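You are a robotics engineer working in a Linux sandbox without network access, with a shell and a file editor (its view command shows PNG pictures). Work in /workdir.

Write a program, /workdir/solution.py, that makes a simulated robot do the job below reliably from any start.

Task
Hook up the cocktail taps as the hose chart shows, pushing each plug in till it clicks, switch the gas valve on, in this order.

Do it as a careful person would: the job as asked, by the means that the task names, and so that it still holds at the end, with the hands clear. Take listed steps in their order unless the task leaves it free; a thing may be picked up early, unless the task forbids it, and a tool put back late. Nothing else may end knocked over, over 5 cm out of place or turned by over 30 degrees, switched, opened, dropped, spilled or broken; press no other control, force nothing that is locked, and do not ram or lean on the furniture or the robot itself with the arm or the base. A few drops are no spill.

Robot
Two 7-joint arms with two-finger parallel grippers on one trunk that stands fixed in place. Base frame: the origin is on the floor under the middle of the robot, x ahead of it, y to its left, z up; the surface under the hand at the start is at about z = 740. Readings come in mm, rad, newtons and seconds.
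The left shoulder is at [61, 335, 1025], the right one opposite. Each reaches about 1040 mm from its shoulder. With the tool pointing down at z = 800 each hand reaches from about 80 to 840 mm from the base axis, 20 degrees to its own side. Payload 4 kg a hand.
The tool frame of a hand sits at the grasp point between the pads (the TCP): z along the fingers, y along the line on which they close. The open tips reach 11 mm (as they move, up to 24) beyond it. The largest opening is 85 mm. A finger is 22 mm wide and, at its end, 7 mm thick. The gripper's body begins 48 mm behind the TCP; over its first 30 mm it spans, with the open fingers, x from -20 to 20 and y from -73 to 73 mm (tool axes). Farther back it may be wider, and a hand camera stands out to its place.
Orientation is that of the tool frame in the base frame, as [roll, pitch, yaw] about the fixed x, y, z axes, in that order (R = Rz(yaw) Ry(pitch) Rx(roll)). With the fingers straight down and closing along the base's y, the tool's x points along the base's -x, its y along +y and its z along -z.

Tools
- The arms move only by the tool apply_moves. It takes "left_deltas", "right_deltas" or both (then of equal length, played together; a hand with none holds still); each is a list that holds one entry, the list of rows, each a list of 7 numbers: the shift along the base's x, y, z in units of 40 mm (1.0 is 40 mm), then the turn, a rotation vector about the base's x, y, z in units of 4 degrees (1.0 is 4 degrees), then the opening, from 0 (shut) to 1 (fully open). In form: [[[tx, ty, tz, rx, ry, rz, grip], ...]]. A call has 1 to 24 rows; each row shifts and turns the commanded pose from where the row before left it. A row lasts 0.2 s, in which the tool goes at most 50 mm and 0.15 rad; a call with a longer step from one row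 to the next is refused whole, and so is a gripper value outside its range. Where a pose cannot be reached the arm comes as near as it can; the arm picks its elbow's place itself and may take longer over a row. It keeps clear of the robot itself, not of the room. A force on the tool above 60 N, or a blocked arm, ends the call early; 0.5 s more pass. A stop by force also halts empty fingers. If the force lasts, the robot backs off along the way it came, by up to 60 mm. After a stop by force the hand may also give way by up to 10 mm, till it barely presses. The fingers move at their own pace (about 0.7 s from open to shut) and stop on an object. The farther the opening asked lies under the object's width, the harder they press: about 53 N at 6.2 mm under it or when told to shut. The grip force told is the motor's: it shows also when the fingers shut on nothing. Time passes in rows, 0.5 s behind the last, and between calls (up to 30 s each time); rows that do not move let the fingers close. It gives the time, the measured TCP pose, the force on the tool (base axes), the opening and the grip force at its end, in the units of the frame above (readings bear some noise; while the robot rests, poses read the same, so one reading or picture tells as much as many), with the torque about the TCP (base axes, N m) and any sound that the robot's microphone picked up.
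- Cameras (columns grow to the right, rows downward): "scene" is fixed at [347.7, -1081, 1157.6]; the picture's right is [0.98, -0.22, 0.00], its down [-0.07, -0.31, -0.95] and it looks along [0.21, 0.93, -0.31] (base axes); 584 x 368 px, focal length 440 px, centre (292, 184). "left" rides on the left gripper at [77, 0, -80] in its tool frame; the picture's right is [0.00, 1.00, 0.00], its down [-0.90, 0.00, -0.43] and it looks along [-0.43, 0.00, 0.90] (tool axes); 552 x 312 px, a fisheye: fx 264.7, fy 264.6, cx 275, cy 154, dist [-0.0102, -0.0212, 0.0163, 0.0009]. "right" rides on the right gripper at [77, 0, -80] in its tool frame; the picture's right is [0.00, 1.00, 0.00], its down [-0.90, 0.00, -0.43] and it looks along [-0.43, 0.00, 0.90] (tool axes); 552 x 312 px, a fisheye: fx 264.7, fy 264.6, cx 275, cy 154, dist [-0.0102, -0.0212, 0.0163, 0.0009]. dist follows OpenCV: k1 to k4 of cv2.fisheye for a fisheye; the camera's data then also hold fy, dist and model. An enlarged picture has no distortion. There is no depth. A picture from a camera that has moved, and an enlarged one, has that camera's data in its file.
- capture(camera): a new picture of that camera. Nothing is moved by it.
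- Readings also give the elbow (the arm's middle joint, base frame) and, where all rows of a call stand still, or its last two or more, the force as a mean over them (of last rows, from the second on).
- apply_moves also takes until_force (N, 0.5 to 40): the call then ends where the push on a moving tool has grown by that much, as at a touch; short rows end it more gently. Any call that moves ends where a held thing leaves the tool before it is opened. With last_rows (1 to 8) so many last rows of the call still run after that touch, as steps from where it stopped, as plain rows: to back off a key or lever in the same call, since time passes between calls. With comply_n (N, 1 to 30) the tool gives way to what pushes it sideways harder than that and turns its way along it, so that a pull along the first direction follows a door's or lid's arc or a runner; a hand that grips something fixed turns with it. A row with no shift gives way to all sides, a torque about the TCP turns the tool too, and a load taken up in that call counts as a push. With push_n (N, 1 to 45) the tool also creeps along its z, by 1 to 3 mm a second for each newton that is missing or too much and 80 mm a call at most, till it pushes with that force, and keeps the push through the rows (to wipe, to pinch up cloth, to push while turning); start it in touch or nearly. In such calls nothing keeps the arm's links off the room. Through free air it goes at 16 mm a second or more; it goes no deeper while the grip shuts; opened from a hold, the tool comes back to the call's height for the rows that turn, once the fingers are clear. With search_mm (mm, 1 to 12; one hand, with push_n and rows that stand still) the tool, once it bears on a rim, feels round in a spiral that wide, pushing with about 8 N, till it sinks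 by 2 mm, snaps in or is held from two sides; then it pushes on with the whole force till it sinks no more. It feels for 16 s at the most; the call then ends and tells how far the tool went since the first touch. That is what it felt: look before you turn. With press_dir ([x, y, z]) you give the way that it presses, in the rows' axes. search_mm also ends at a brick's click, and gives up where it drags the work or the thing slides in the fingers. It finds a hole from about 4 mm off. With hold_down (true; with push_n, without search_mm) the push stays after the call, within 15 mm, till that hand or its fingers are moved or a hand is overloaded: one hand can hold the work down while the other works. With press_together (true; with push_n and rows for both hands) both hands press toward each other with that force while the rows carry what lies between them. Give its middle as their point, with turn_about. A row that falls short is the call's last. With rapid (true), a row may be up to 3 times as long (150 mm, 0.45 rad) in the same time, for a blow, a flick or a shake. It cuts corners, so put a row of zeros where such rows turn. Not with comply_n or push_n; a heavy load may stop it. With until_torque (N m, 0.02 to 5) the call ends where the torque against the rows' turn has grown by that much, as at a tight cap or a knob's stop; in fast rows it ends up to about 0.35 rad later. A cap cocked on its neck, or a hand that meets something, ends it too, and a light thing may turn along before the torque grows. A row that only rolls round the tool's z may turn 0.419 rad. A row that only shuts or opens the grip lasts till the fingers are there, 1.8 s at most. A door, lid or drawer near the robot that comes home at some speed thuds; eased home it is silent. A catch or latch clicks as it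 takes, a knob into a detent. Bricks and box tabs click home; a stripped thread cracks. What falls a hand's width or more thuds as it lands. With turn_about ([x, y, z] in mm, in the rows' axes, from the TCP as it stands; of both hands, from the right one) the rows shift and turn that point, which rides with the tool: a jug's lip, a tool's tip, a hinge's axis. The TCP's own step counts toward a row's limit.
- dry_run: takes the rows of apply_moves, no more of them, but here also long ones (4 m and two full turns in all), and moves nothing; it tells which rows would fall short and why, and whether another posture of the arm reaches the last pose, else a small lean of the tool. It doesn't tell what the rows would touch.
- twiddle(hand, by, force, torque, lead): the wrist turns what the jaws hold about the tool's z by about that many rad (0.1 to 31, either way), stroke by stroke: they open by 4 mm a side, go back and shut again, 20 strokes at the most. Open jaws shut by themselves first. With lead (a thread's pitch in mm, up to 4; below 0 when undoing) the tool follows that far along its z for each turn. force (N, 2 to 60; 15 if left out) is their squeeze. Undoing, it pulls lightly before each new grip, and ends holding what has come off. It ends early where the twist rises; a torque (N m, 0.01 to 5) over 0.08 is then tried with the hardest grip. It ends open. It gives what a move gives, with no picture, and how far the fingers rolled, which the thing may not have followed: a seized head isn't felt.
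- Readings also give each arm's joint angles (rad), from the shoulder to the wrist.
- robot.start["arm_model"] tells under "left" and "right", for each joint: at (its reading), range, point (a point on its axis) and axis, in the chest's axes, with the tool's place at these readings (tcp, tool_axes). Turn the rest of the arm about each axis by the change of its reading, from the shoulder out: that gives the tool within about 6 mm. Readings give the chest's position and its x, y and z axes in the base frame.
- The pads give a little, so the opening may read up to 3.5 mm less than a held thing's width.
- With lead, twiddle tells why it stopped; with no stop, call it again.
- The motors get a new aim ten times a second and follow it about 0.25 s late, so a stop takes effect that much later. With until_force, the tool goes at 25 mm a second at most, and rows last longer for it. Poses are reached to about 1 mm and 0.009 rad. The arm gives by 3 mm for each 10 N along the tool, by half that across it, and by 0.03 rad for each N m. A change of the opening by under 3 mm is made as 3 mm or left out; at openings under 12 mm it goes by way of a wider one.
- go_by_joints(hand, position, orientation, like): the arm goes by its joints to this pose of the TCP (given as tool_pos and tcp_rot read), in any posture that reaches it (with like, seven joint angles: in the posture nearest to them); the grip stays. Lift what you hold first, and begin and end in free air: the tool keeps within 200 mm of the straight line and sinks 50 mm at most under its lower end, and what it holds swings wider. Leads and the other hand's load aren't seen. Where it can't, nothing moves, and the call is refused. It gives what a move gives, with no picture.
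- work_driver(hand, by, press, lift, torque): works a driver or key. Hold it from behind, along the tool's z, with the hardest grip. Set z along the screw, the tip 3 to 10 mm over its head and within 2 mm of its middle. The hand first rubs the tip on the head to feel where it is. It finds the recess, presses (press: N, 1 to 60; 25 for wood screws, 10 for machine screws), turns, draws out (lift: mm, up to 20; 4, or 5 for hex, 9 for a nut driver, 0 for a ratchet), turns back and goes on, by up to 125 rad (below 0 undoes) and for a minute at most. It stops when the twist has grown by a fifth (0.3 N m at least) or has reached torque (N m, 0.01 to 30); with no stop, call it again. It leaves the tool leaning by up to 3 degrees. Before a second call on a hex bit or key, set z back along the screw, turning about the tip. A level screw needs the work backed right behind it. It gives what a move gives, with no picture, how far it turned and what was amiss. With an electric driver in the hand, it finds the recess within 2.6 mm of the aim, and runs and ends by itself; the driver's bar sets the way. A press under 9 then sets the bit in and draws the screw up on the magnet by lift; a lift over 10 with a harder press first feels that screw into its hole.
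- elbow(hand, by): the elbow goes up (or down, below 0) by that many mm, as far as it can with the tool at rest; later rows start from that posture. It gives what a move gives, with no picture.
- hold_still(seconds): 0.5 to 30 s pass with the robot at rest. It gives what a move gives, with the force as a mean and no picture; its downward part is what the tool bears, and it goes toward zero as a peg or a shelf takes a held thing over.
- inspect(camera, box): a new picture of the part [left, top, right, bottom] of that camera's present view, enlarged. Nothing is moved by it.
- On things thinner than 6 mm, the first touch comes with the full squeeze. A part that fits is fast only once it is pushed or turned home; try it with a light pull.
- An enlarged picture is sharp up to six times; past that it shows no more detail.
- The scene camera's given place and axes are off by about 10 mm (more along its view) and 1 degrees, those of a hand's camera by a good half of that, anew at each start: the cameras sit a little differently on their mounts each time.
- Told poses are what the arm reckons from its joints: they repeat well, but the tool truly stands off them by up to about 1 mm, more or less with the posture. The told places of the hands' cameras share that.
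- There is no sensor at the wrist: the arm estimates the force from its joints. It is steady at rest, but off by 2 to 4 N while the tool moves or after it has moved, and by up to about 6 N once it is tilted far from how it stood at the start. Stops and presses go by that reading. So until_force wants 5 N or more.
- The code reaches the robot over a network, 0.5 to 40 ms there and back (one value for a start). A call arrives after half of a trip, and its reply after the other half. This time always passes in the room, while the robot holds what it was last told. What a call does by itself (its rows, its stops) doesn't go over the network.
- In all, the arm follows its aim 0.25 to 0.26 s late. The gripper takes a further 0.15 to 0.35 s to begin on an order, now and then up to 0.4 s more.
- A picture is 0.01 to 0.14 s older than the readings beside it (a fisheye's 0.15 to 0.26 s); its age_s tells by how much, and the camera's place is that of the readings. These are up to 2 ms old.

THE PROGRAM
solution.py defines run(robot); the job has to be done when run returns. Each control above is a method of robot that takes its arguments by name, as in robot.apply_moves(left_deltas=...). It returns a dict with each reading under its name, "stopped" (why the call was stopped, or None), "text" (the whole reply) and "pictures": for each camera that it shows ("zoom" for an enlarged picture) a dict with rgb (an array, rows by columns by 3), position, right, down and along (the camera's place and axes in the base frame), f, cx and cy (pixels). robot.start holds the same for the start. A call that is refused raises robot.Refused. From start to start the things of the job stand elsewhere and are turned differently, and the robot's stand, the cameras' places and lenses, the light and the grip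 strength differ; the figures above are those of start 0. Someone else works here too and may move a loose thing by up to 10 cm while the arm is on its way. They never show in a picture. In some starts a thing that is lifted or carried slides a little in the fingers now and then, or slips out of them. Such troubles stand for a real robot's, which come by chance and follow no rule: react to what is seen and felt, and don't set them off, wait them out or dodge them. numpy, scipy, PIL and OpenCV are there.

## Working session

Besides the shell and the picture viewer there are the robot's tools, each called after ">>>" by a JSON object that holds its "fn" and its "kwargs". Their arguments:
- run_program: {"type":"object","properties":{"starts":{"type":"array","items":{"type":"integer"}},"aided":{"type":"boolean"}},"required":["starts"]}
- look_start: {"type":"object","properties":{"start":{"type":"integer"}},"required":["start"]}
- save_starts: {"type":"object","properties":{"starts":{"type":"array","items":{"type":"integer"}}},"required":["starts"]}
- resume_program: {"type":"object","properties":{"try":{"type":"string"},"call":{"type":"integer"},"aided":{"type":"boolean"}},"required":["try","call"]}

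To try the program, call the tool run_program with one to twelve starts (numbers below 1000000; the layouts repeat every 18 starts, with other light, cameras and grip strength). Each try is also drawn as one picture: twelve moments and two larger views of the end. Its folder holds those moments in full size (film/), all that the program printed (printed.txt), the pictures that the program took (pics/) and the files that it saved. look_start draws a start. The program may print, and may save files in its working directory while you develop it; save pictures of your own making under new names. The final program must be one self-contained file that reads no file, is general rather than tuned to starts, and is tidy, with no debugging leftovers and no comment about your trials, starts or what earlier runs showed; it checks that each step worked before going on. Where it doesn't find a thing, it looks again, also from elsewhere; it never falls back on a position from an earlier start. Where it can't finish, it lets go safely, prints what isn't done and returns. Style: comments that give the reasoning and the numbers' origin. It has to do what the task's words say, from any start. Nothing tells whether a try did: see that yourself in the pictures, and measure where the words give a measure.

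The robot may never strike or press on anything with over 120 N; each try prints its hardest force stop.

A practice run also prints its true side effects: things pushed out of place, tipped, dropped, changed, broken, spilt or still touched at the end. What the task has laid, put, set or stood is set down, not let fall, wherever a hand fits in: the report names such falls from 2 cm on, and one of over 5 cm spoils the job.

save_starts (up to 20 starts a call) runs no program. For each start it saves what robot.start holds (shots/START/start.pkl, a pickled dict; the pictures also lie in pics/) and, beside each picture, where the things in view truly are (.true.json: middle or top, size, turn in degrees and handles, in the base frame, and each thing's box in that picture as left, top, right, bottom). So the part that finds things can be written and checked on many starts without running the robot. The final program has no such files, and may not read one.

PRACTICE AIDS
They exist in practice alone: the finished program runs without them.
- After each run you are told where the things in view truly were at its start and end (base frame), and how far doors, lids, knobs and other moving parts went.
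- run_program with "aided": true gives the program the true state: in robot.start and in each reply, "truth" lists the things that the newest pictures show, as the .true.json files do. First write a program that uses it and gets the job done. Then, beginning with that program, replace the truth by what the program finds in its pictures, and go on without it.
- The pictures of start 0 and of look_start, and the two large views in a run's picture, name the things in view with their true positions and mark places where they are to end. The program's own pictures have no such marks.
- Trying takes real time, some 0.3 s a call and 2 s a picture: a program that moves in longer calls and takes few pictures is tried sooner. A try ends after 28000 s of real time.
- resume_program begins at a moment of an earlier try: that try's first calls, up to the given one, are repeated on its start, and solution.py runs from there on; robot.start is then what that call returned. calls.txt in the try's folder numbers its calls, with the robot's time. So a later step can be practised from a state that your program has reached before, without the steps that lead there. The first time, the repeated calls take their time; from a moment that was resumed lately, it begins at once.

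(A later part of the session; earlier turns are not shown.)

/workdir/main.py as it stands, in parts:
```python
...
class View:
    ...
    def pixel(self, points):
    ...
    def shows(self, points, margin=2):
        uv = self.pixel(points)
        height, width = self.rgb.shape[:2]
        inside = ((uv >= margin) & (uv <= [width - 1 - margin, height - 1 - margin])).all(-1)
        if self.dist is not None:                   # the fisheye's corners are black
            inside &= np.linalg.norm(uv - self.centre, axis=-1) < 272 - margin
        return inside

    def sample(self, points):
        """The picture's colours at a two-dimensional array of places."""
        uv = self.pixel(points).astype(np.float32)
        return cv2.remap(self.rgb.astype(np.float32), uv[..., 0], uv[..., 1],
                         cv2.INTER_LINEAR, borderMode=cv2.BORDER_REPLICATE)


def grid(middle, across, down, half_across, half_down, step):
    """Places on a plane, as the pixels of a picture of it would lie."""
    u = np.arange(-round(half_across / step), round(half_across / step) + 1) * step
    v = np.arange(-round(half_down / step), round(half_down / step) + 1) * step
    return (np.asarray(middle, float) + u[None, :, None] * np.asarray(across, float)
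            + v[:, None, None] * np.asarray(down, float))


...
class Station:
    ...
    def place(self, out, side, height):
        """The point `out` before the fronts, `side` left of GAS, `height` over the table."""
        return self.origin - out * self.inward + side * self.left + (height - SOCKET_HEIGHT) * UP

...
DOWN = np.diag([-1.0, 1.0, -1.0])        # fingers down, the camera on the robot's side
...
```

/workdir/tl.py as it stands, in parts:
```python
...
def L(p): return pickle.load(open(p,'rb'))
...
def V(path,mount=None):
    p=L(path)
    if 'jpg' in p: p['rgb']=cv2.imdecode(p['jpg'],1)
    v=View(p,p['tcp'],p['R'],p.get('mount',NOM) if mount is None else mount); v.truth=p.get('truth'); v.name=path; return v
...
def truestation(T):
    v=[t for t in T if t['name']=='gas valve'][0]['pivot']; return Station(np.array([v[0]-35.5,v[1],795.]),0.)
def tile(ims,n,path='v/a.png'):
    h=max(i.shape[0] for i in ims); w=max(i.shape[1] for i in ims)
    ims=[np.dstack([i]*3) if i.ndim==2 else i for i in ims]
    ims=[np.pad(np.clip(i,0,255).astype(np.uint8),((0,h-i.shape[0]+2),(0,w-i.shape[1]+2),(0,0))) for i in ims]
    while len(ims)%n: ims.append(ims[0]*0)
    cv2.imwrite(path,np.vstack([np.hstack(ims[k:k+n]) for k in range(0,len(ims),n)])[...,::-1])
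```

```bash
cd /workdir && cat src/d_chart.py src/g_rig.py && cat dev.py tl.py solution.py
```

```text
# ---------------------------------------------------------------------------- the chart

def chart_blocks(view, station):
    """Flatten the chart: give the places of a picture of it, 100 pixels to a block, or None.

    The chart stands upright behind the row. Its distance does not matter, so the view
    is cast on any plane along the row and scaled by the blocks found there.
    """
    middle = view.position + 500 * station.inward
    places = grid(middle, -station.left, -UP, 640, 300, 2.0)
    logs = log_colour(view.sample(places))
    seen = view.shows(places)
    tint = chroma(logs)
    light = logs.mean(-1)
    tint -= np.median(tint[seen & (light > np.percentile(light[seen], 40))], axis=0) * 0.5
    blobs = []
    for hue in LABEL_HUES[[0, 2, 3]]:           # the wooden wall is too like the yellow block
        mask = ((hue_strength(tint, hue) > 0.2) & seen).astype(np.uint8)
        mask = cv2.morphologyEx(mask, cv2.MORPH_CLOSE, np.ones((1, 5), np.uint8))
        filled = np.zeros_like(mask)
        outlines, _ = cv2.findContours(mask, cv2.RETR_EXTERNAL, cv2.CHAIN_APPROX_SIMPLE)
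        cv2.drawContours(filled, outlines, -1, 1, -1)
        filled = cv2.morphologyEx(filled, cv2.MORPH_OPEN, np.ones((13, 13), np.uint8))
        boxes = cv2.connectedComponentsWithStats(filled)[2][1:, :4].astype(float)
        # Each block goes by the middle of its top edge: below, lines of its colour hang on.
        blobs.append([(np.array([u + (width - 1) / 2, v]), width) for u, v, width, height in boxes
                      if 0.6 < width / height < 1.6])
    best = (0.25, None)
    for red, red_width in blobs[0]:
        for green, green_width in blobs[1]:
            for blue, blue_width in blobs[2]:
                pitch = (blue - red) / 3
                if pitch[0] < 15:
                    continue
                widths = np.array([red_width, green_width, blue_width]) / pitch[0]
                misfit = (np.linalg.norm(green - red - 2 * pitch) / pitch[0]
                          + np.abs(widths - CHART_BLOCK).mean() + abs(pitch[1] / pitch[0]))
                if misfit < best[0]:
                    best = (misfit, (green, pitch))
    if best[1] is None:
        return None
    green, pitch = best[1]
    across = 2.0 * (-station.left * pitch[0] - UP * pitch[1]) / 100
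    down = np.cross(station.inward, across)
    down *= -np.sign(down[2])
    start = places[0, 0] + 2.0 * (-station.left * green[0] - UP * green[1])
    return grid(start + 90 * down, across, down, 260, 100, 1.0)


CHART_BLOCK = 0.86               # a block's width, in pitches
CHART_PORT = 22                  # its ports lie so many hundredths of a pitch beside its middle
CHART_LINE = 8                   # the width of a drawn hose, in hundredths of a pitch


def read_chart(view, station):
    """The chart's lines as (port, port, colour), or None if they don't add up.

    Every line runs down from a port, across, and up to another. So each port's line is
    followed down to where it ends and then sideways to where that ends; crossing lines
    don't break a run. Both ends of a line have to name each other.
    """
    places = chart_blocks(view, station)
    if places is None:
        return None
    top = 98                                    # a little under the blocks' lower edge
    places = places[top:]
    if not view.shows(places[:85, 20:-20]).all():
        return None
    logs = log_colour(view.sample(places))
    green = cv2.GaussianBlur(logs[..., 1].copy(), (0, 0), 0.7)
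    # Red lines are dark in green; white ones have dark outlines, which closing joins.
    ink = cv2.morphologyEx(green, cv2.MORPH_BLACKHAT, disc(2 * CHART_LINE))
    ink = cv2.morphologyEx(ink, cv2.MORPH_CLOSE, np.ones((CHART_LINE + 1,) * 2, np.uint8))
    redness = chroma(logs)[..., 0] - np.median(chroma(logs)[..., 0])
    columns = []
    for port in range(len(PORTS)):
        guess = 60 + 100 * (port // 2) + (CHART_PORT if port % 2 else -CHART_PORT)
        near = np.arange(guess - 7, guess + 8)
        profile = cv2.blur(ink[:8].mean(0)[None], (CHART_LINE - 1, 1))[0]
        columns.append(near[profile[near].argmax()])
    faintest = min(ink[:8, c].mean() for c in columns)
    drawn = cv2.dilate(ink, np.ones((3, 3), np.uint8)) > max(0.5 * faintest, 0.04)

    def run(cells):
        return len(cells) if cells.all() else int(cells.argmin())

    partners = []
    for column in columns:
        row = max(0, run(drawn[:, column]) - CHART_LINE // 2 - 2)
        right, left = run(drawn[row, column:]), run(drawn[row, column::-1])
        end = column + (right - CHART_LINE // 2 if right > left else CHART_LINE // 2 - left)
        partners.append(int(np.abs(np.array(columns) - end).argmin()))
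    colours = ["red" if redness[:8, c].mean() > 0.4 else "white" for c in columns]
    if any(j == i or partners[j] != i or colours[i] != colours[j] for i, j in enumerate(partners)):
        return None
    return [(i, j, colours[i]) for i, j in enumerate(partners) if i < j]


# ---------------------------------------------------------------------------- the arms

HANDS = ("left", "right")
SIDE = {"left": 1, "right": -1}
OTHER = {"left": "right", "right": "left"}
FULL_GAP = 85.0
DOWN = np.diag([-1.0, 1.0, -1.0])        # fingers down, the camera on the robot's side


@dataclass
class Pose:
    """A tool pose. The camera looks toward `yaw`; `tilt` leans the hand back from there
    and `roll` leans it to the right, which is a turn about a held plug's own axis."""
    at: np.ndarray
    yaw: float = 0.0
    tilt: float = 0.0
    roll: float = 0.0

    @property
    def angles(self):
        return np.array([self.yaw, self.tilt, self.roll])

    @property
    def axes(self):
        turn = Rotation.from_euler("ZXY", [self.yaw, self.roll, -self.tilt], degrees=True)
        return turn.as_matrix() @ DOWN

    def shifted(self, by):
        return Pose(self.at + by, *self.angles)

    @classmethod
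    def placing(cls, tool_point, at, yaw, tilt, roll=0.0):
        """The pose that brings a point given in the tool's frame to `at`."""
        pose = cls(np.asarray(at, float), yaw, tilt, roll)
        return pose.shifted(-pose.axes @ tool_point)


class Rig:
    """The robot's two arms and their cameras, moved by absolute poses."""

    def __init__(self, robot):
        self.robot = robot
        self.reading = robot.start
        self.opening = {hand: min(FULL_GAP, self.gap(hand)) for hand in HANDS}
        self.yaw = {hand: 0.0 for hand in HANDS}     # tells a yaw of 190 from one of -170
        self.mount, self.lens = {}, {}
        for hand in HANDS:
            picture, axes = robot.start["pictures"][hand], self.axes(hand)
            camera_axes = np.array([picture[k] for k in ("right", "down", "along")]).T
            self.lens[hand] = picture
            self.mount[hand] = (axes.T @ (picture["position"] - self.at(hand)),
                                Rotation.from_matrix(axes.T @ camera_axes).as_matrix())

    def at(self, hand):
        return np.array(self.reading[hand + "_tool_pos"], float)

    def axes(self, hand):
        return Rotation.from_euler("xyz", self.reading[hand + "_tcp_rot"]).as_matrix()

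    def gap(self, hand):
        return self.reading[hand + "_finger_gap"]

    def force(self, hand):
        return np.array(self.reading[hand + "_ft_force"], float)

    def pose(self, hand):
        turn = Rotation.from_matrix(self.axes(hand) @ DOWN)
        yaw, roll, pitch = turn.as_euler("ZXY", degrees=True)
        return Pose(self.at(hand), self.yaw[hand] + wrap(yaw - self.yaw[hand]), -pitch, roll)

    # -- moving

    def rows(self, hand, path, step, turn=7.5):
        """Rows through the poses of `path`, of at most `step` mm and `turn` degrees each."""
        rows, last = [], self.pose(hand)
        for goal in path:
            shift, swing = goal.at - last.at, goal.angles - last.angles
            count = max(1, math.ceil(np.linalg.norm(shift) / step),
                        math.ceil(np.linalg.norm(swing) / turn))
            axes = [Pose(last.at, *(last.angles + swing * k / count)).axes for k in range(count + 1)]
            for before, after in zip(axes, axes[1:]):
                spin = Rotation.from_matrix(after @ before.T).as_rotvec(degrees=True)
                rows.append([*(shift / count / 40), *(spin / 4)])
            last = goal
        return rows

    def _deltas(self, hand, rows):
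        return [[[float(v) for v in row] + [self.opening[hand] / FULL_GAP] for row in rows]]

    def play(self, rows, **options):
        """Play rows for one hand or both. Gives why they were stopped, or None."""
        length = max(len(r) for r in rows.values())
        rows = {hand: r + [[0.0] * 6] * (length - len(r)) for hand, r in rows.items()}
        for first in range(0, length, 24):
            deltas = {hand + "_deltas": self._deltas(hand, r[first:first + 24])
                      for hand, r in rows.items()}
            self.reading = self.robot.apply_moves(**deltas, **options)
            for hand in rows:
                self.yaw[hand] = self.pose(hand).yaw
            if self.reading["stopped"]:
                break
        return self.reading["stopped"]

    def move(self, paths, step=46.0, rest=0, **options):
        """Move each hand of `paths` along its poses, then stand still for `rest` rows.

        A picture is up to 0.26 s old, so an exact one needs some rows of rest first.
        """
        rows = {hand: self.rows(hand, path, step) for hand, path in paths.items()}
        length = max(len(r) for r in rows.values()) + rest
        rows = {hand: r + [[0.0] * 6] * (length - len(r)) for hand, r in rows.items()}
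        stopped = self.play(rows, **options)
        if not stopped:
            for hand, path in paths.items():
                self.yaw[hand] = path[-1].yaw
        return stopped

    def grip(self, hand, opening):
        self.opening[hand] = opening
        self.play({hand: [[0.0] * 6]})

    def reaches(self, paths):
        """Whether the hands can follow these paths from where they stand."""
        rows = {hand: self.rows(hand, path, step=400.0, turn=90.0) for hand, path in paths.items()}
        length = max(len(r) for r in rows.values())
        deltas = {hand + "_deltas": self._deltas(hand, r + [[0.0] * 6] * (length - len(r)))
                  for hand, r in rows.items()}
        try:
            return "fall short" not in self.robot.dry_run(**deltas)["text"]
        except self.robot.Refused:
            return False

    def tool_for(self, hand, joints):
        """The tool's place and axes at these joint angles, by the robot's own arm model."""
        model = self.robot.start["arm_model"][hand]
        turn, shift = np.eye(3), np.zeros(3)
        for axis, point, change in zip(model["axis"], model["point"], joints - np.array(model["at"])):
            joint = Rotation.from_rotvec(unit(axis) * change).as_matrix()
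            shift = shift + turn @ (point - joint @ point)
            turn = turn @ joint
        chest = np.array(self.reading["chest axes"]).T
        return (self.reading["chest position"] + chest @ (turn @ model["tcp"] + shift),
                chest @ turn @ np.array(model["tool_axes"]).T)

    def turn_wrist_over(self, hand):
        """Take up the working posture: elbow out and joint 6 bent the negative way.

        Joint 7 is then near the middle of its range with the camera facing the units,
        so that the hand can take plugs that point left or right and turn them the short
        way, without a twist in the hose. The wrist goes over high up and out to the
        side, clear of the gas bottle and the taps. Both arms read the same angles.
        """
        now = np.array(self.reading[hand + "_joint angles"])
        work = np.array([-0.9, 0.35, -1.0, 1.6, -2.8, -1.35, -0.4])
        out = np.array([-0.6, 0.2, -0.4, 1.6, 0.1, 1.35, np.clip(now[6], -2.5, 2.5)])
        legs = [work] if now[5] < 0 and now[4] < 0 else [out, (out + work) / 2, work]
        for joints in legs:
            at, axes = self.tool_for(hand, joints)
            try:
                self.reading = self.robot.go_by_joints(
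                    hand=hand, position=at.tolist(), like=joints.tolist(),
                    orientation=Rotation.from_matrix(axes).as_euler("xyz").tolist())
            except self.robot.Refused:
                print("refused", hand, joints)
                continue                         # the next leg may still find a way
        self.yaw[hand] = 0.0
        joints = self.reading[hand + "_joint angles"]
        return joints[4] < 0 and joints[5] < 0

    # -- looking

    def _view(self, hand, picture):
        return View(picture, self.at(hand), self.axes(hand), self.mount[hand])

    def start_views(self):
        return [self._view(hand, self.lens[hand]) for hand in HANDS]

    def capture(self, hand):
        return self._view(hand, self.robot.capture(camera=hand)["pictures"][hand])

    def zoom(self, hand, points):
        """An enlarged picture that takes in these places, as far as the camera sees them."""
        whole = self._view(hand, self.lens[hand])
        height, width = whole.rgb.shape[:2]
        uv = whole.pixel(np.reshape(points, (-1, 3)))
        low = np.clip(np.floor(uv.min(0)), [60, 0], [width - 100, height - 40])
        high = np.clip(np.ceil(uv.max(0)), low + 40, [width - 60, height])
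        reply = self.robot.inspect(camera=hand, box=[int(v) for v in (*low, *high)])
        return self._view(hand, reply["pictures"]["zoom"])


import pickle, time, numpy as np, cv2
import main
def hook(robot, truth=True):
    """Save every view the program takes (with the truth, where given)."""
    st={'n':0,'truth':robot.start.get('truth'),'t0':time.time(),'tag':''}
    for name in ('capture','inspect'):
        def wrapf(f):
            def g(**k):
                r=f(**k); st['truth']=r.get('truth'); return r
            return g
        setattr(robot,name,wrapf(getattr(robot,name)))
    for name in ('capture','zoom'):
        def wrapv(f):
            def g(self,hand,*a,**k):
                import sys
                v=f(self,hand,*a,**k); st['n']+=1
                tag=st['tag'] or sys._getframe(1).f_code.co_name
                p=dict(v.picture); p.update(tcp=v.tcp,R=v.tool_axes,mount=self.mount[hand],truth=st['truth'],hand=hand,gap=self.gap(hand),time=self.reading['time_s'])
                ok,buf=cv2.imencode('.jpg',p.pop('rgb'),[1,97]); p['jpg']=buf
                v.name=f"v{st['n']:03d}_{tag}_{hand}"; v.truth=st['truth']
                pickle.dump(p,open(v.name+'.pkl','wb'))
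                return v
            return g
        setattr(main.Rig,name,wrapv(getattr(main.Rig,name)))
    return st
def true_plugs(T):
    out=[]; hoses=[t for t in T if 'hose' in t['name']]
    for t in T:
        if 'plug' not in t['name']: continue
        c=np.array(t['centre']); best=(1e9,None,None)
        for k,h in enumerate(hoses):
            if h['name'][0]!=t['name'][0]: continue
            for e in h['corners'][:2]:
                d=abs(np.linalg.norm(c-e)-25.5)
                if d<best[0]: best=(d,np.array(e),tuple(h['centre']))
        if best[0]>3: yaw=None
        else:
            d=c-best[1]; yaw=np.degrees(np.arctan2(d[1],d[0]))
            e=(t['yaw']+90-yaw+90)%180-90
            if abs(e)<4: yaw+=e
        out.append(dict(colour=t['name'].split()[0],c=c,yaw=yaw,hose=best[2]))
    return out
import pickle, json, glob, time
from main import *
from dev import true_plugs
np.set_printoptions(suppress=True,linewidth=170)
def L(p): return pickle.load(open(p,'rb'))
def R_of(e): return Rotation.from_euler('xyz',e).as_matrix()
NOM=(np.array([77.,0,-80]),np.array([[0,1,0],[-0.9028,0,-0.43],[-0.43,0,0.9028]]).T)
def V(path,mount=None):
    p=L(path)
    if 'jpg' in p: p['rgb']=cv2.imdecode(p['jpg'],1)
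    v=View(p,p['tcp'],p['R'],p.get('mount',NOM) if mount is None else mount); v.truth=p.get('truth'); v.name=path; return v
def startviews(i):
    s=L(f'shots/{i}/start.pkl')
    return [View(s['pictures'][h],np.array(s[h+'_tool_pos']),R_of(s[h+'_tcp_rot']),NOM) for h in('left','right')]
def starttruth(i):
    th={}
    for c in ['scene','left','right']:
        for t in json.load(open(f'shots/{i}/pics/000_{c}.true.json'))['things']: th[(t['name'],tuple(t['centre']))]=t
    return list(th.values())
def truestation(T):
    v=[t for t in T if t['name']=='gas valve'][0]['pivot']; return Station(np.array([v[0]-35.5,v[1],795.]),0.)
def tile(ims,n,path='v/a.png'):
    h=max(i.shape[0] for i in ims); w=max(i.shape[1] for i in ims)
    ims=[np.dstack([i]*3) if i.ndim==2 else i for i in ims]
    ims=[np.pad(np.clip(i,0,255).astype(np.uint8),((0,h-i.shape[0]+2),(0,w-i.shape[1]+2),(0,0))) for i in ims]
    while len(ims)%n: ims.append(ims[0]*0)
    cv2.imwrite(path,np.vstack([np.hstack(ims[k:k+n]) for k in range(0,len(ims),n)])[...,::-1])
import sys, time
sys.path.insert(0,'/workdir')
from main import *
import dev
def run(robot):
    D=dev.hook(robot); rig=Rig(robot)
    import pickle; pickle.dump(robot.start['truth'],open('truth0.pkl','wb'))
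    st=find_station(rig.start_views())
    ok=[rig.turn_wrist_over(h) for h in ('right','left')]
    print(ok,rig.reading['time_s'],rig.at('left'),rig.at('right'))
    mid=st.place(135,-310,520); h='left' if mid[1]>0 else 'right'
    rig.move({h:[Pose(mid,st.yaw,52)]},rest=1)
    D['tag']='chart'; v=rig.capture(h); p=chart_blocks(v,st); links=read_chart(rig.zoom(h,p[::20,::20]),st) if p is not None else None
    print(links==[(0, 2, 'red'), (1, 4, 'red'), (3, 6, 'white'), (5, 9, 'white'), (7, 8, 'white')],rig.reading[h+'_joint angles'])
    D['tag']='calib'
    for out,sides,ht,tilt in ((130,(-60,-450),200,25),(70,(-170,-560),190,15),(130,(-230,-620),200,25)):
        rig.move({h:[Pose(st.place(out,s,ht),st.yaw,tilt)] for h,s in zip(HANDS,sides)},rest=3)
        for h in HANDS:
            rig.zoom(h,rig.at(h)+np.array([[11,55,11],[11,-55,11],[11,60,-20],[11,-60,-20],[60,0,40]])@rig.axes(h).T)
    D['tag']='survey'
    rig.move({h:[Pose(st.place(223,s,370),st.yaw)] for h,s in zip(HANDS,(-80,-620))},rest=2)
    for h,s in zip(HANDS,(-80,-620)):
        for a,b in ((s+340,s-20),(s+20,s-340)):
            rig.zoom(h,[st.place(o,y,8) for o in (10,360) for y in (a,b)])
    D['tag']='hover'
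    P=dev.true_plugs(robot.start['truth'])
    for k in (0,2,3):
        pair={h:P[2*k+i] for i,h in enumerate(HANDS)}
        for h,p in pair.items(): rig.opening[h]=34
        paths={h:[Pose.placing(np.array([0,0,18+45]),p['c'],p['yaw'],10)] for h,p in pair.items()}
        paths={h:p for h,p in paths.items() if st.local(pair[h]['c'])[0]>70 and rig.reaches({h:p})}
        if not paths: continue
        paths={h:[p[0].shifted(60*UP),p[0]] for h,p in paths.items()}
        rig.move(paths,rest=3)
        for h in paths: rig.zoom(h,grid(pair[h]['c'],[1,0,0],[0,1,0],45,45,45))
        rig.move({h:p[:1] for h,p in paths.items()})
```

```bash
cd /workdir && ls runs runs/008_start0 && cat > /tmp/a.py <<'E'
from tl import *
fs=sorted(glob.glob('runs/008_start0/v*calib*'))
tile([V(f).rgb for f in fs],3)
E
PYTHONPATH=. python3 /tmp/a.py
```

```text
runs:
002_start0
003_start0
003_start1
003_start2
003_start3
003_start4
003_start5
003_start6
003_start7
003_start8
004_start0
004_start3
005_start3
006_start3
007_start2
008_start0
008_start10
008_start12
008_start16
008_start3
008_start4
008_start5
008_start9

runs/008_start0:
calls.txt
film
film.png
pics
printed.txt
solution.py
truth0.pkl
v001_chart_right.pkl
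v002_chart_right.pkl
v003_calib_left.pkl
v004_calib_right.pkl
v005_calib_left.pkl
v006_calib_right.pkl
v007_calib_left.pkl
v008_calib_right.pkl
v009_survey_left.pkl
v010_survey_left.pkl
v011_survey_right.pkl
v012_survey_right.pkl
v013_hover_left.pkl
v014_hover_right.pkl
v015_hover_left.pkl
v016_hover_left.pkl
v017_hover_right.pklTraceback (most recent call last):
  File "/tmp/a.py", line 1, in <module>
    from tl import *
  File "/workdir/tl.py", line 2, in <module>
    from main import *
  File "/workdir/main.py", line 16, in <module>
    import cv2
ModuleNotFoundError: No module named 'cv2'
```

View /workdir/v/a.png

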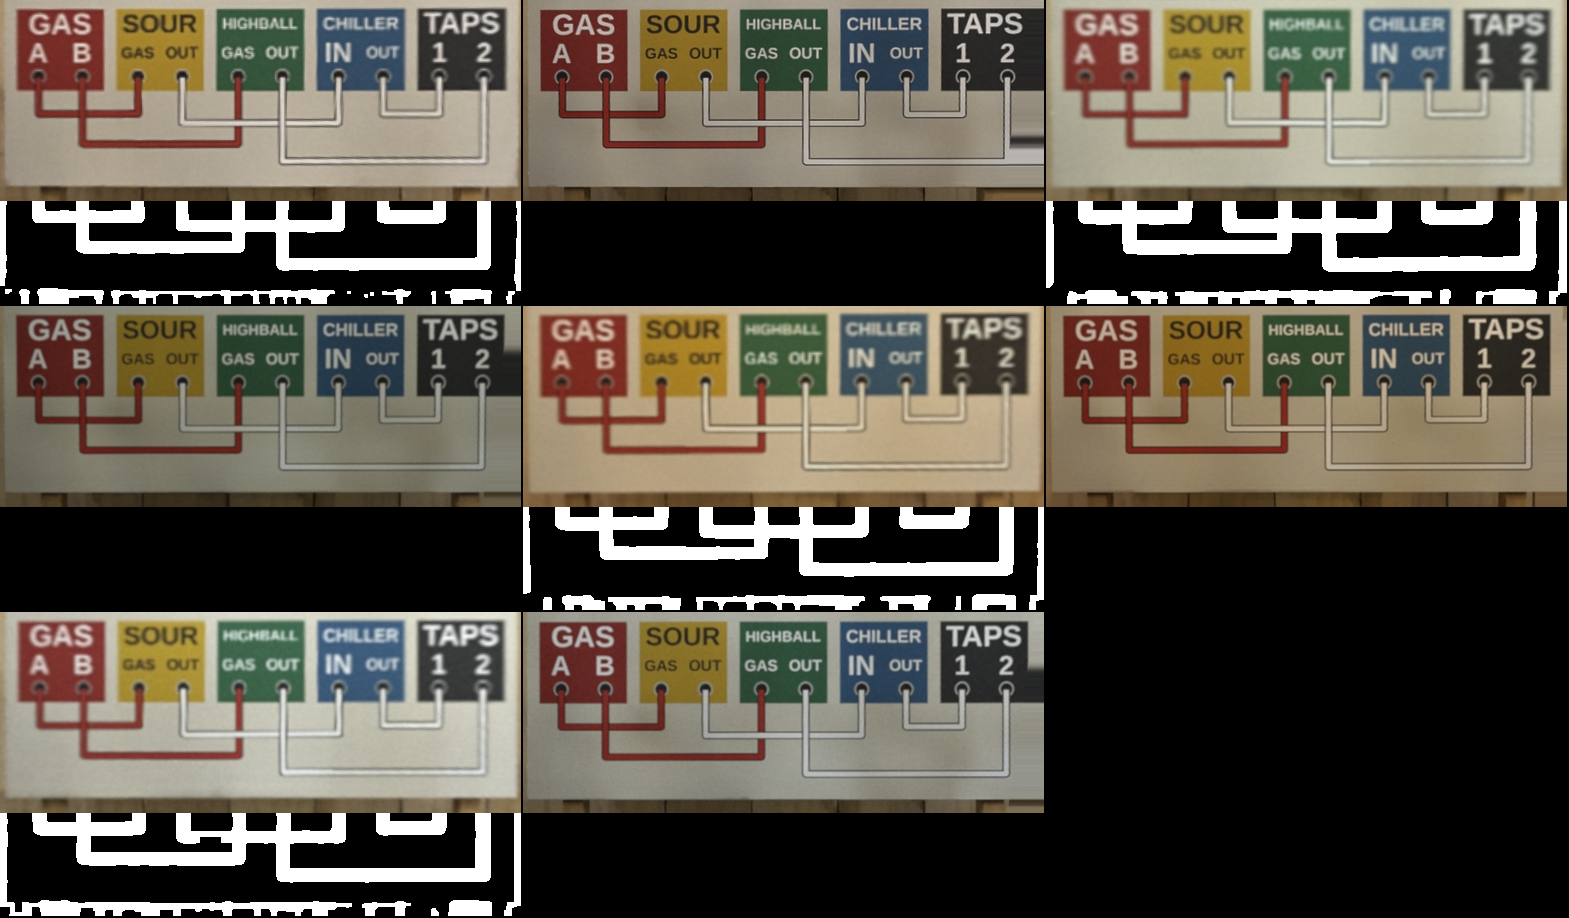

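```bash
cd /workdir && echo $PYTHONPATH && cat > py <<'E'
#!/bin/sh
cd /workdir; PYTHONPATH=/workdir:$PYTHONPATH exec python3 "$@"
E
chmod +x py && ./py /tmp/a.py; nproc
```

```text
2
```

View /workdir/v/a.png

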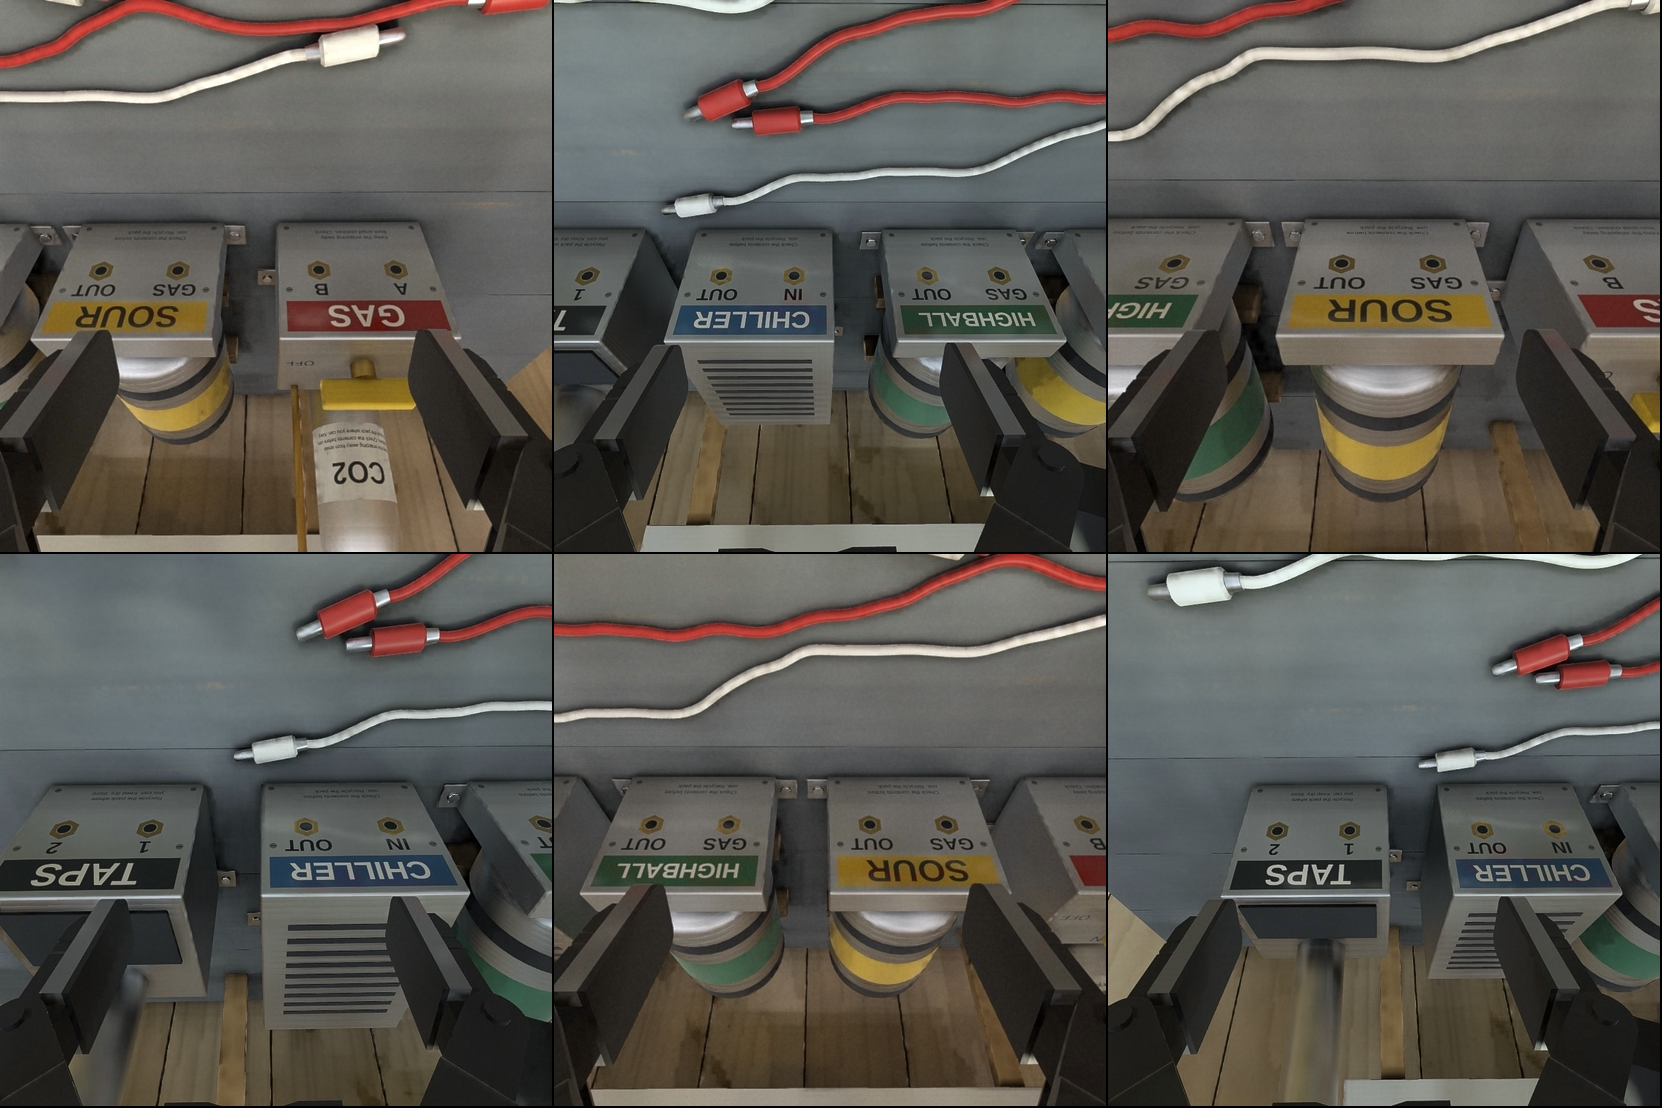

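```bash
cd /workdir && cat > /tmp/a.py <<'E'
from tl import *
fs=sorted(glob.glob('runs/008_start0/v*survey*'))+sorted(glob.glob('runs/008_start0/v*hover*'))[:2]
tile([V(f).rgb for f in fs],3)
ims=[]
for s in (0,3,4,5,9,10,12,16):
    st=truestation(L(f'runs/008_start{s}/truth0.pkl'))
    pl=grid(st.place(185,-370,8),-st.left,-st.inward,600,200,1.5)
    out=np.zeros(pl.shape,np.float32); best=np.full(pl.shape[:2],1e9)
    for f in sorted(glob.glob(f'runs/008_start{s}/v*survey*')):
        v=V(f); d=np.linalg.norm(v.pixel(pl)-276,axis=-1); m=v.shows(pl)&(d<best); out[m]=v.sample(pl)[m]; best[m]=d[m]
    ims.append(out)
tile(ims,2,'v/b.png')
E
./py /tmp/a.py
```

```text
(no output)
```

View /workdir/v/a.png

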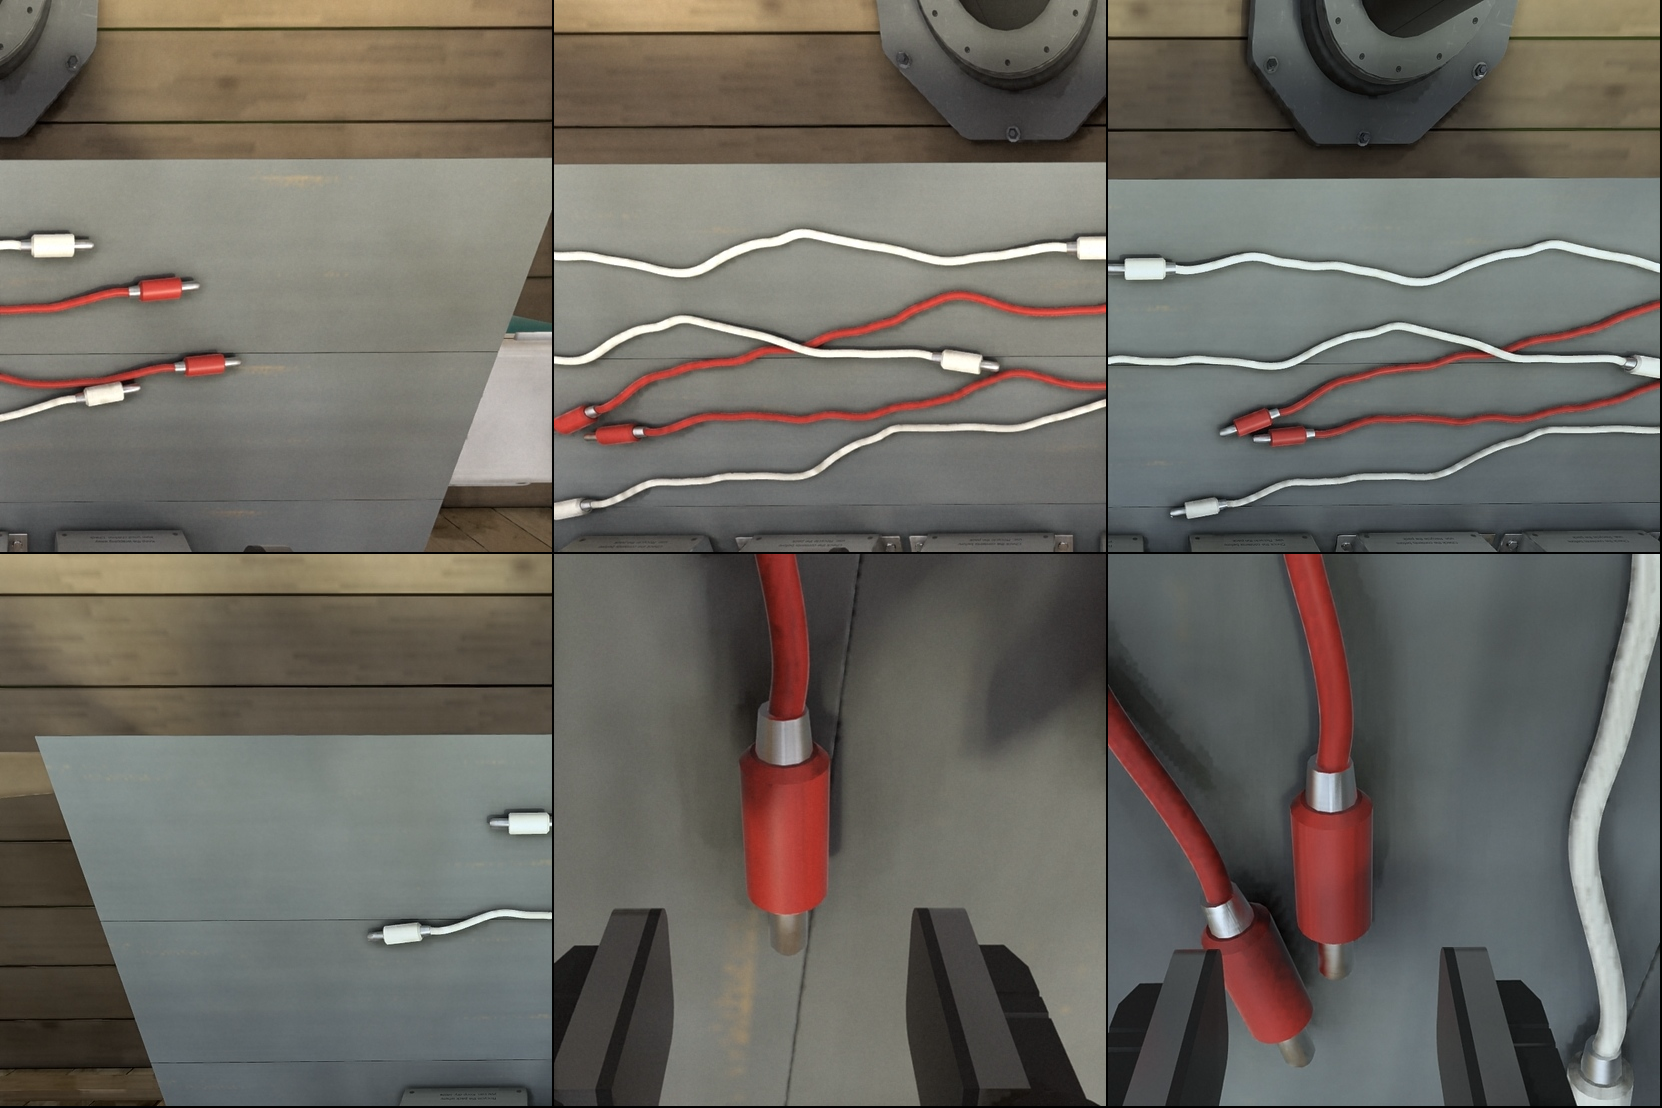

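View /workdir/v/b.png

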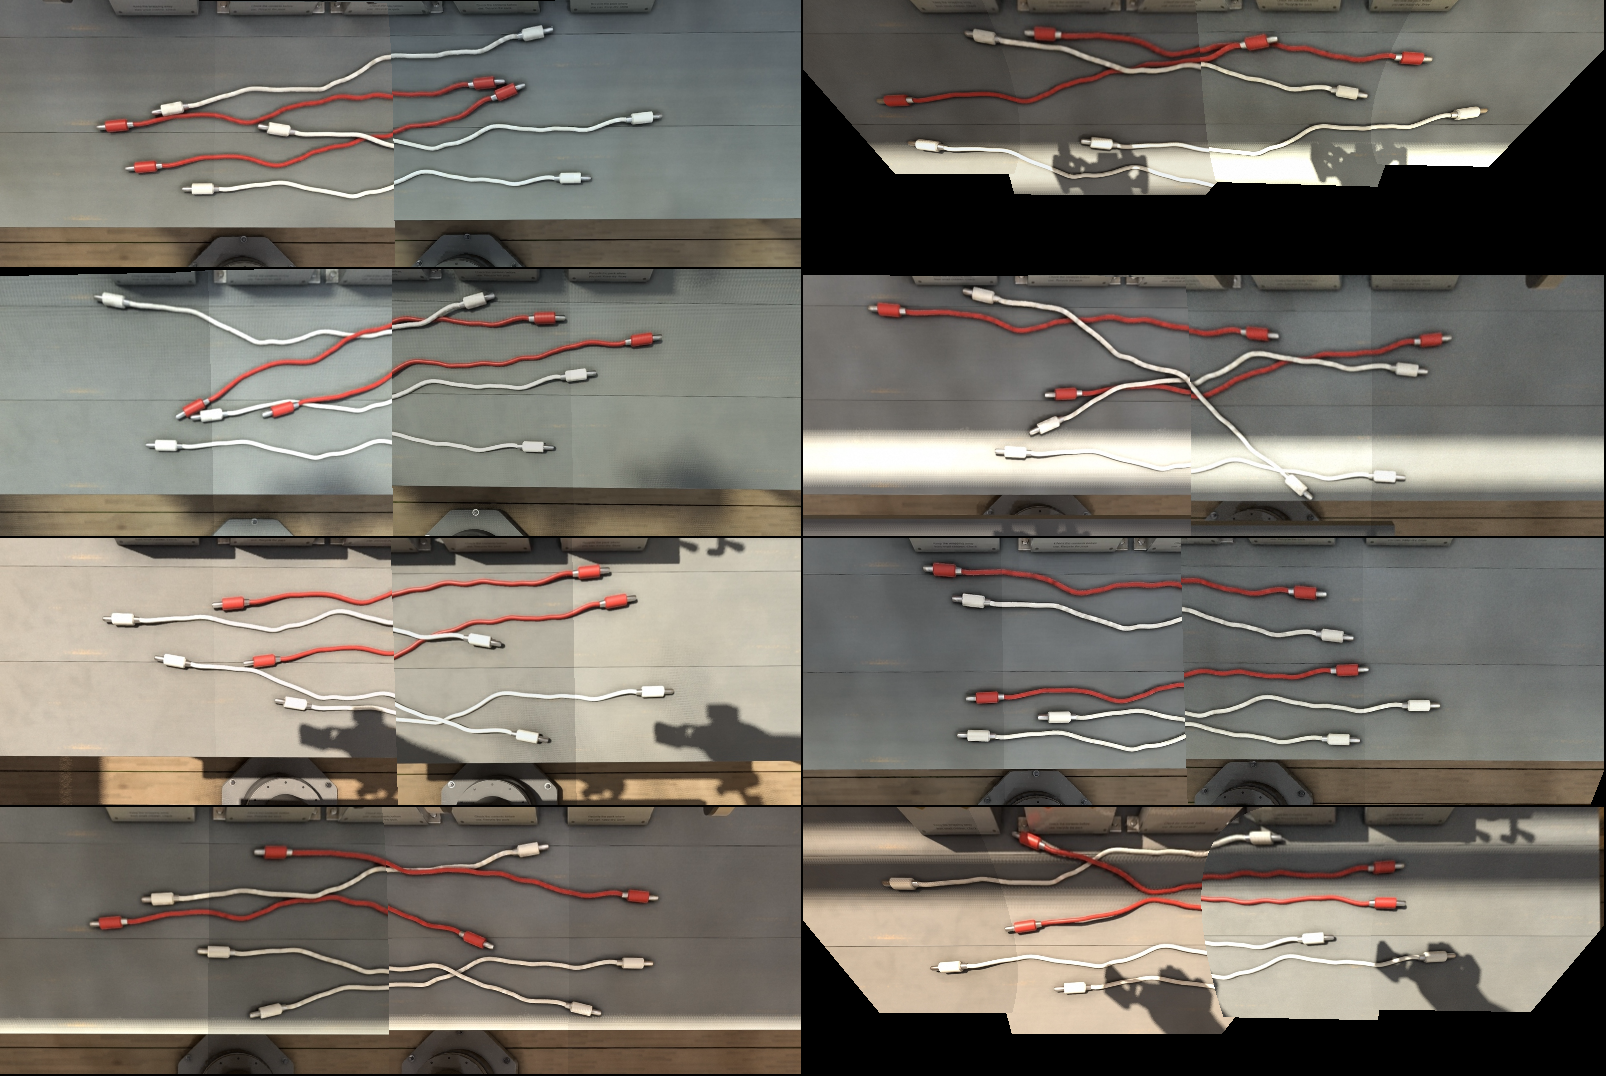

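```bash
cd /workdir && cut -c1-260 runs/008_start3/calls.txt | sed -n 10,34p; cat runs/008_start3/printed.txt; cat > /tmp/a.py <<'E'
from tl import *
for s in (0,3,16):
    st=truestation(L(f'runs/008_start{s}/truth0.pkl')); print(st)
    for f in sorted(glob.glob(f'runs/008_start{s}/v*')):
        v=V(f); print(f[-22:],v.tcp.round(),Rotation.from_matrix(v.tool_axes@DOWN).as_euler('ZXY',degrees=True).round(1),v.picture['time'])
E
./py /tmp/a.py
```

```text
10 32.0 s apply_moves
11 32.1 s inspect
12 32.1 s inspect
13 34.0 s apply_moves
14 34.0 s inspect
15 34.0 s inspect
16 34.9 s apply_moves
17 34.9 s inspect
18 35.0 s inspect
19 36.4 s apply_moves
20 36.4 s inspect
21 36.5 s inspect
22 36.5 s inspect
23 36.5 s inspect
24 36.5 s dry_run
25 40.6 s apply_moves
26 40.6 s inspect
27 41.5 s apply_moves
28 41.5 s dry_run
29 45.9 s apply_moves
30 45.9 s inspect
31 46.8 s apply_moves
32 46.8 s dry_run
33 46.8 s dry_run
34 49.7 s apply_moves
[True, True] 26.0 [ 447.6  408.9 1047. ] [ 447.2 -408.7 1047.7]
True [-0.887, -0.162, -1.564, 1.527, -2.646, -0.953, -0.892]
Station(origin=array([620.5, 190. , 795. ]), yaw=0.0)
0/v001_chart_right.pkl [ 482. -129. 1259.] [  0.2   0.1 -51.7] 30.4
0/v002_chart_right.pkl [ 482. -129. 1259.] [  0.2   0.1 -51.7] 30.4
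t0/v003_calib_left.pkl [488. 119. 941.] [ -0.4  -0.1 -24.8] 33.4
0/v004_calib_right.pkl [ 489. -270.  940.] [  0.3  -0.3 -25.2] 33.4
t0/v005_calib_left.pkl [548.  10. 930.] [  0.2  -0.1 -15. ] 35.2
0/v006_calib_right.pkl [ 548. -381.  929.] [  0.1   0.4 -14.9] 35.2
t0/v007_calib_left.pkl [488. -50. 940.] [  0.2  -0.1 -25. ] 36.9
0/v008_calib_right.pkl [ 488. -440.  941.] [ -0.3  -0.3 -24.9] 36.9
0/v009_survey_left.pkl [ 394.  100. 1111.] [-0.3  0.1 -0.2] 39.1
0/v010_survey_left.pkl [ 394.  100. 1111.] [-0.3  0.1 -0.2] 39.1
/v011_survey_right.pkl [ 395. -440. 1110.] [ 0.1  0.2 -0.3] 39.1
/v012_survey_right.pkl [ 395. -440. 1110.] [ 0.1  0.2 -0.3] 39.1
t0/v013_hover_left.pkl [452. 241. 810.] [ 95.2   0.  -10. ] 43.5
0/v014_hover_right.pkl [ 509. -289.  810.] [-84.2  -0.1  -9.9] 43.5
t0/v015_hover_left.pkl [478. 160. 810.] [100.6  -0.1  -9.8] 46.4
t0/v016_hover_left.pkl [445.   3. 810.] [ 79.    0.1 -10.3] 50.1
0/v017_hover_right.pkl [ 454. -528.  810.] [-80.8  -0.   -9.9] 50.1
Station(origin=array([620.5, 240. , 795. ]), yaw=0.0)
3/v001_chart_right.pkl [ 487.  -78. 1260.] [ -0.3   0.1 -51.7] 28.5
3/v002_chart_right.pkl [ 487.  -78. 1260.] [ -0.3   0.1 -51.7] 28.5
t3/v003_calib_left.pkl [492. 172. 941.] [  0.3  -0.1 -25. ] 32.0
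3/v004_calib_right.pkl [ 493. -219.  940.] [  0.1   0.3 -25.4] 32.0
t3/v005_calib_left.pkl [532. 100. 935.] [ -0.    0.2 -18.2] 34.0
3/v006_calib_right.pkl [ 526. -280.  934.] [ -0.7  -1.9 -19.5] 34.0
t3/v007_calib_left.pkl [518.  66. 936.] [ -0.2  -0.1 -20.6] 34.9
3/v008_calib_right.pkl [ 521. -297.  935.] [ -0.8  -2.2 -20.8] 34.9
3/v009_survey_left.pkl [495.  83. 971.] [ -0.2   0.1 -16.8] 36.4
3/v010_survey_left.pkl [495.  83. 971.] [ -0.2   0.1 -16.8] 36.4
/v011_survey_right.pkl [ 505. -308.  957.] [ -1.1  -3.  -18.2] 36.4
/v012_survey_right.pkl [ 505. -308.  957.] [ -1.1  -3.  -18.2] 36.4
t3/v013_hover_left.pkl [479. 326. 810.] [92.  -0.  -9.6] 40.6
3/v014_hover_right.pkl [ 492. -336.  810.] [-100.    -0.1  -10. ] 45.9
t3/v015_hover_left.pkl [412.  15. 810.] [ 83.2   0.2 -10. ] 49.7
Station(origin=array([570.5, 290. , 795. ]), yaw=0.0)
6/v001_chart_right.pkl [ 419.  -21. 1260.] [ -0.    0.1 -51.7] 28.4
6/v002_chart_right.pkl [ 419.  -21. 1260.] [ -0.    0.1 -51.7] 28.4
16/v003_calib_left.pkl [424. 228. 940.] [  0.1  -0.1 -25. ] 31.9
6/v004_calib_right.pkl [ 424. -162.  940.] [  0.2  -0.1 -25. ] 31.9
16/v005_calib_left.pkl [484. 118. 930.] [  0.2  -0.  -15.2] 34.4
6/v006_calib_right.pkl [ 484. -270.  930.] [ -0.7  -1.7 -15.4] 34.4
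16/v007_calib_left.pkl [454.  88. 936.] [ -0.1  -0.2 -20. ] 35.4
6/v008_calib_right.pkl [ 475. -278.  931.] [ -0.7  -1.7 -16.8] 35.4
6/v009_survey_left.pkl [413. 128. 993.] [ -0.1   0.  -13.6] 36.5
6/v010_survey_left.pkl [413. 128. 993.] [ -0.1   0.  -13.6] 36.5
/v011_survey_right.pkl [ 432. -292.  983.] [ -0.5  -2.4 -12.3] 36.5
/v012_survey_right.pkl [ 432. -292.  983.] [ -0.5  -2.4 -12.3] 36.5
16/v013_hover_left.pkl [328. 106. 809.] [93.   0.1 -9.7] 40.9
```

```bash
cd /workdir && ls runs/008_start3/film runs/008_start3/pics | head -40
```

```text
runs/008_start3/film:
00_0s.png
01_8s.png
02_8s.png
03_13s.png
04_21s.png
05_26s.png
06_26s.png
07_32s.png
08_41s.png
09_46s.png
10_46s.png
11_51s.png

runs/008_start3/pics:
000_left.json
000_left.png
000_right.json
000_right.png
000_scene.json
000_scene.png
012_right.json
012_right.png
013_zoom.json
013_zoom.png
016_zoom.json
016_zoom.png
017_zoom.json
017_zoom.png
019_zoom.json
019_zoom.png
020_zoom.json
020_zoom.png
022_zoom.json
022_zoom.png
023_zoom.json
023_zoom.png
025_zoom.json
025_zoom.png
026_zoom.json
```

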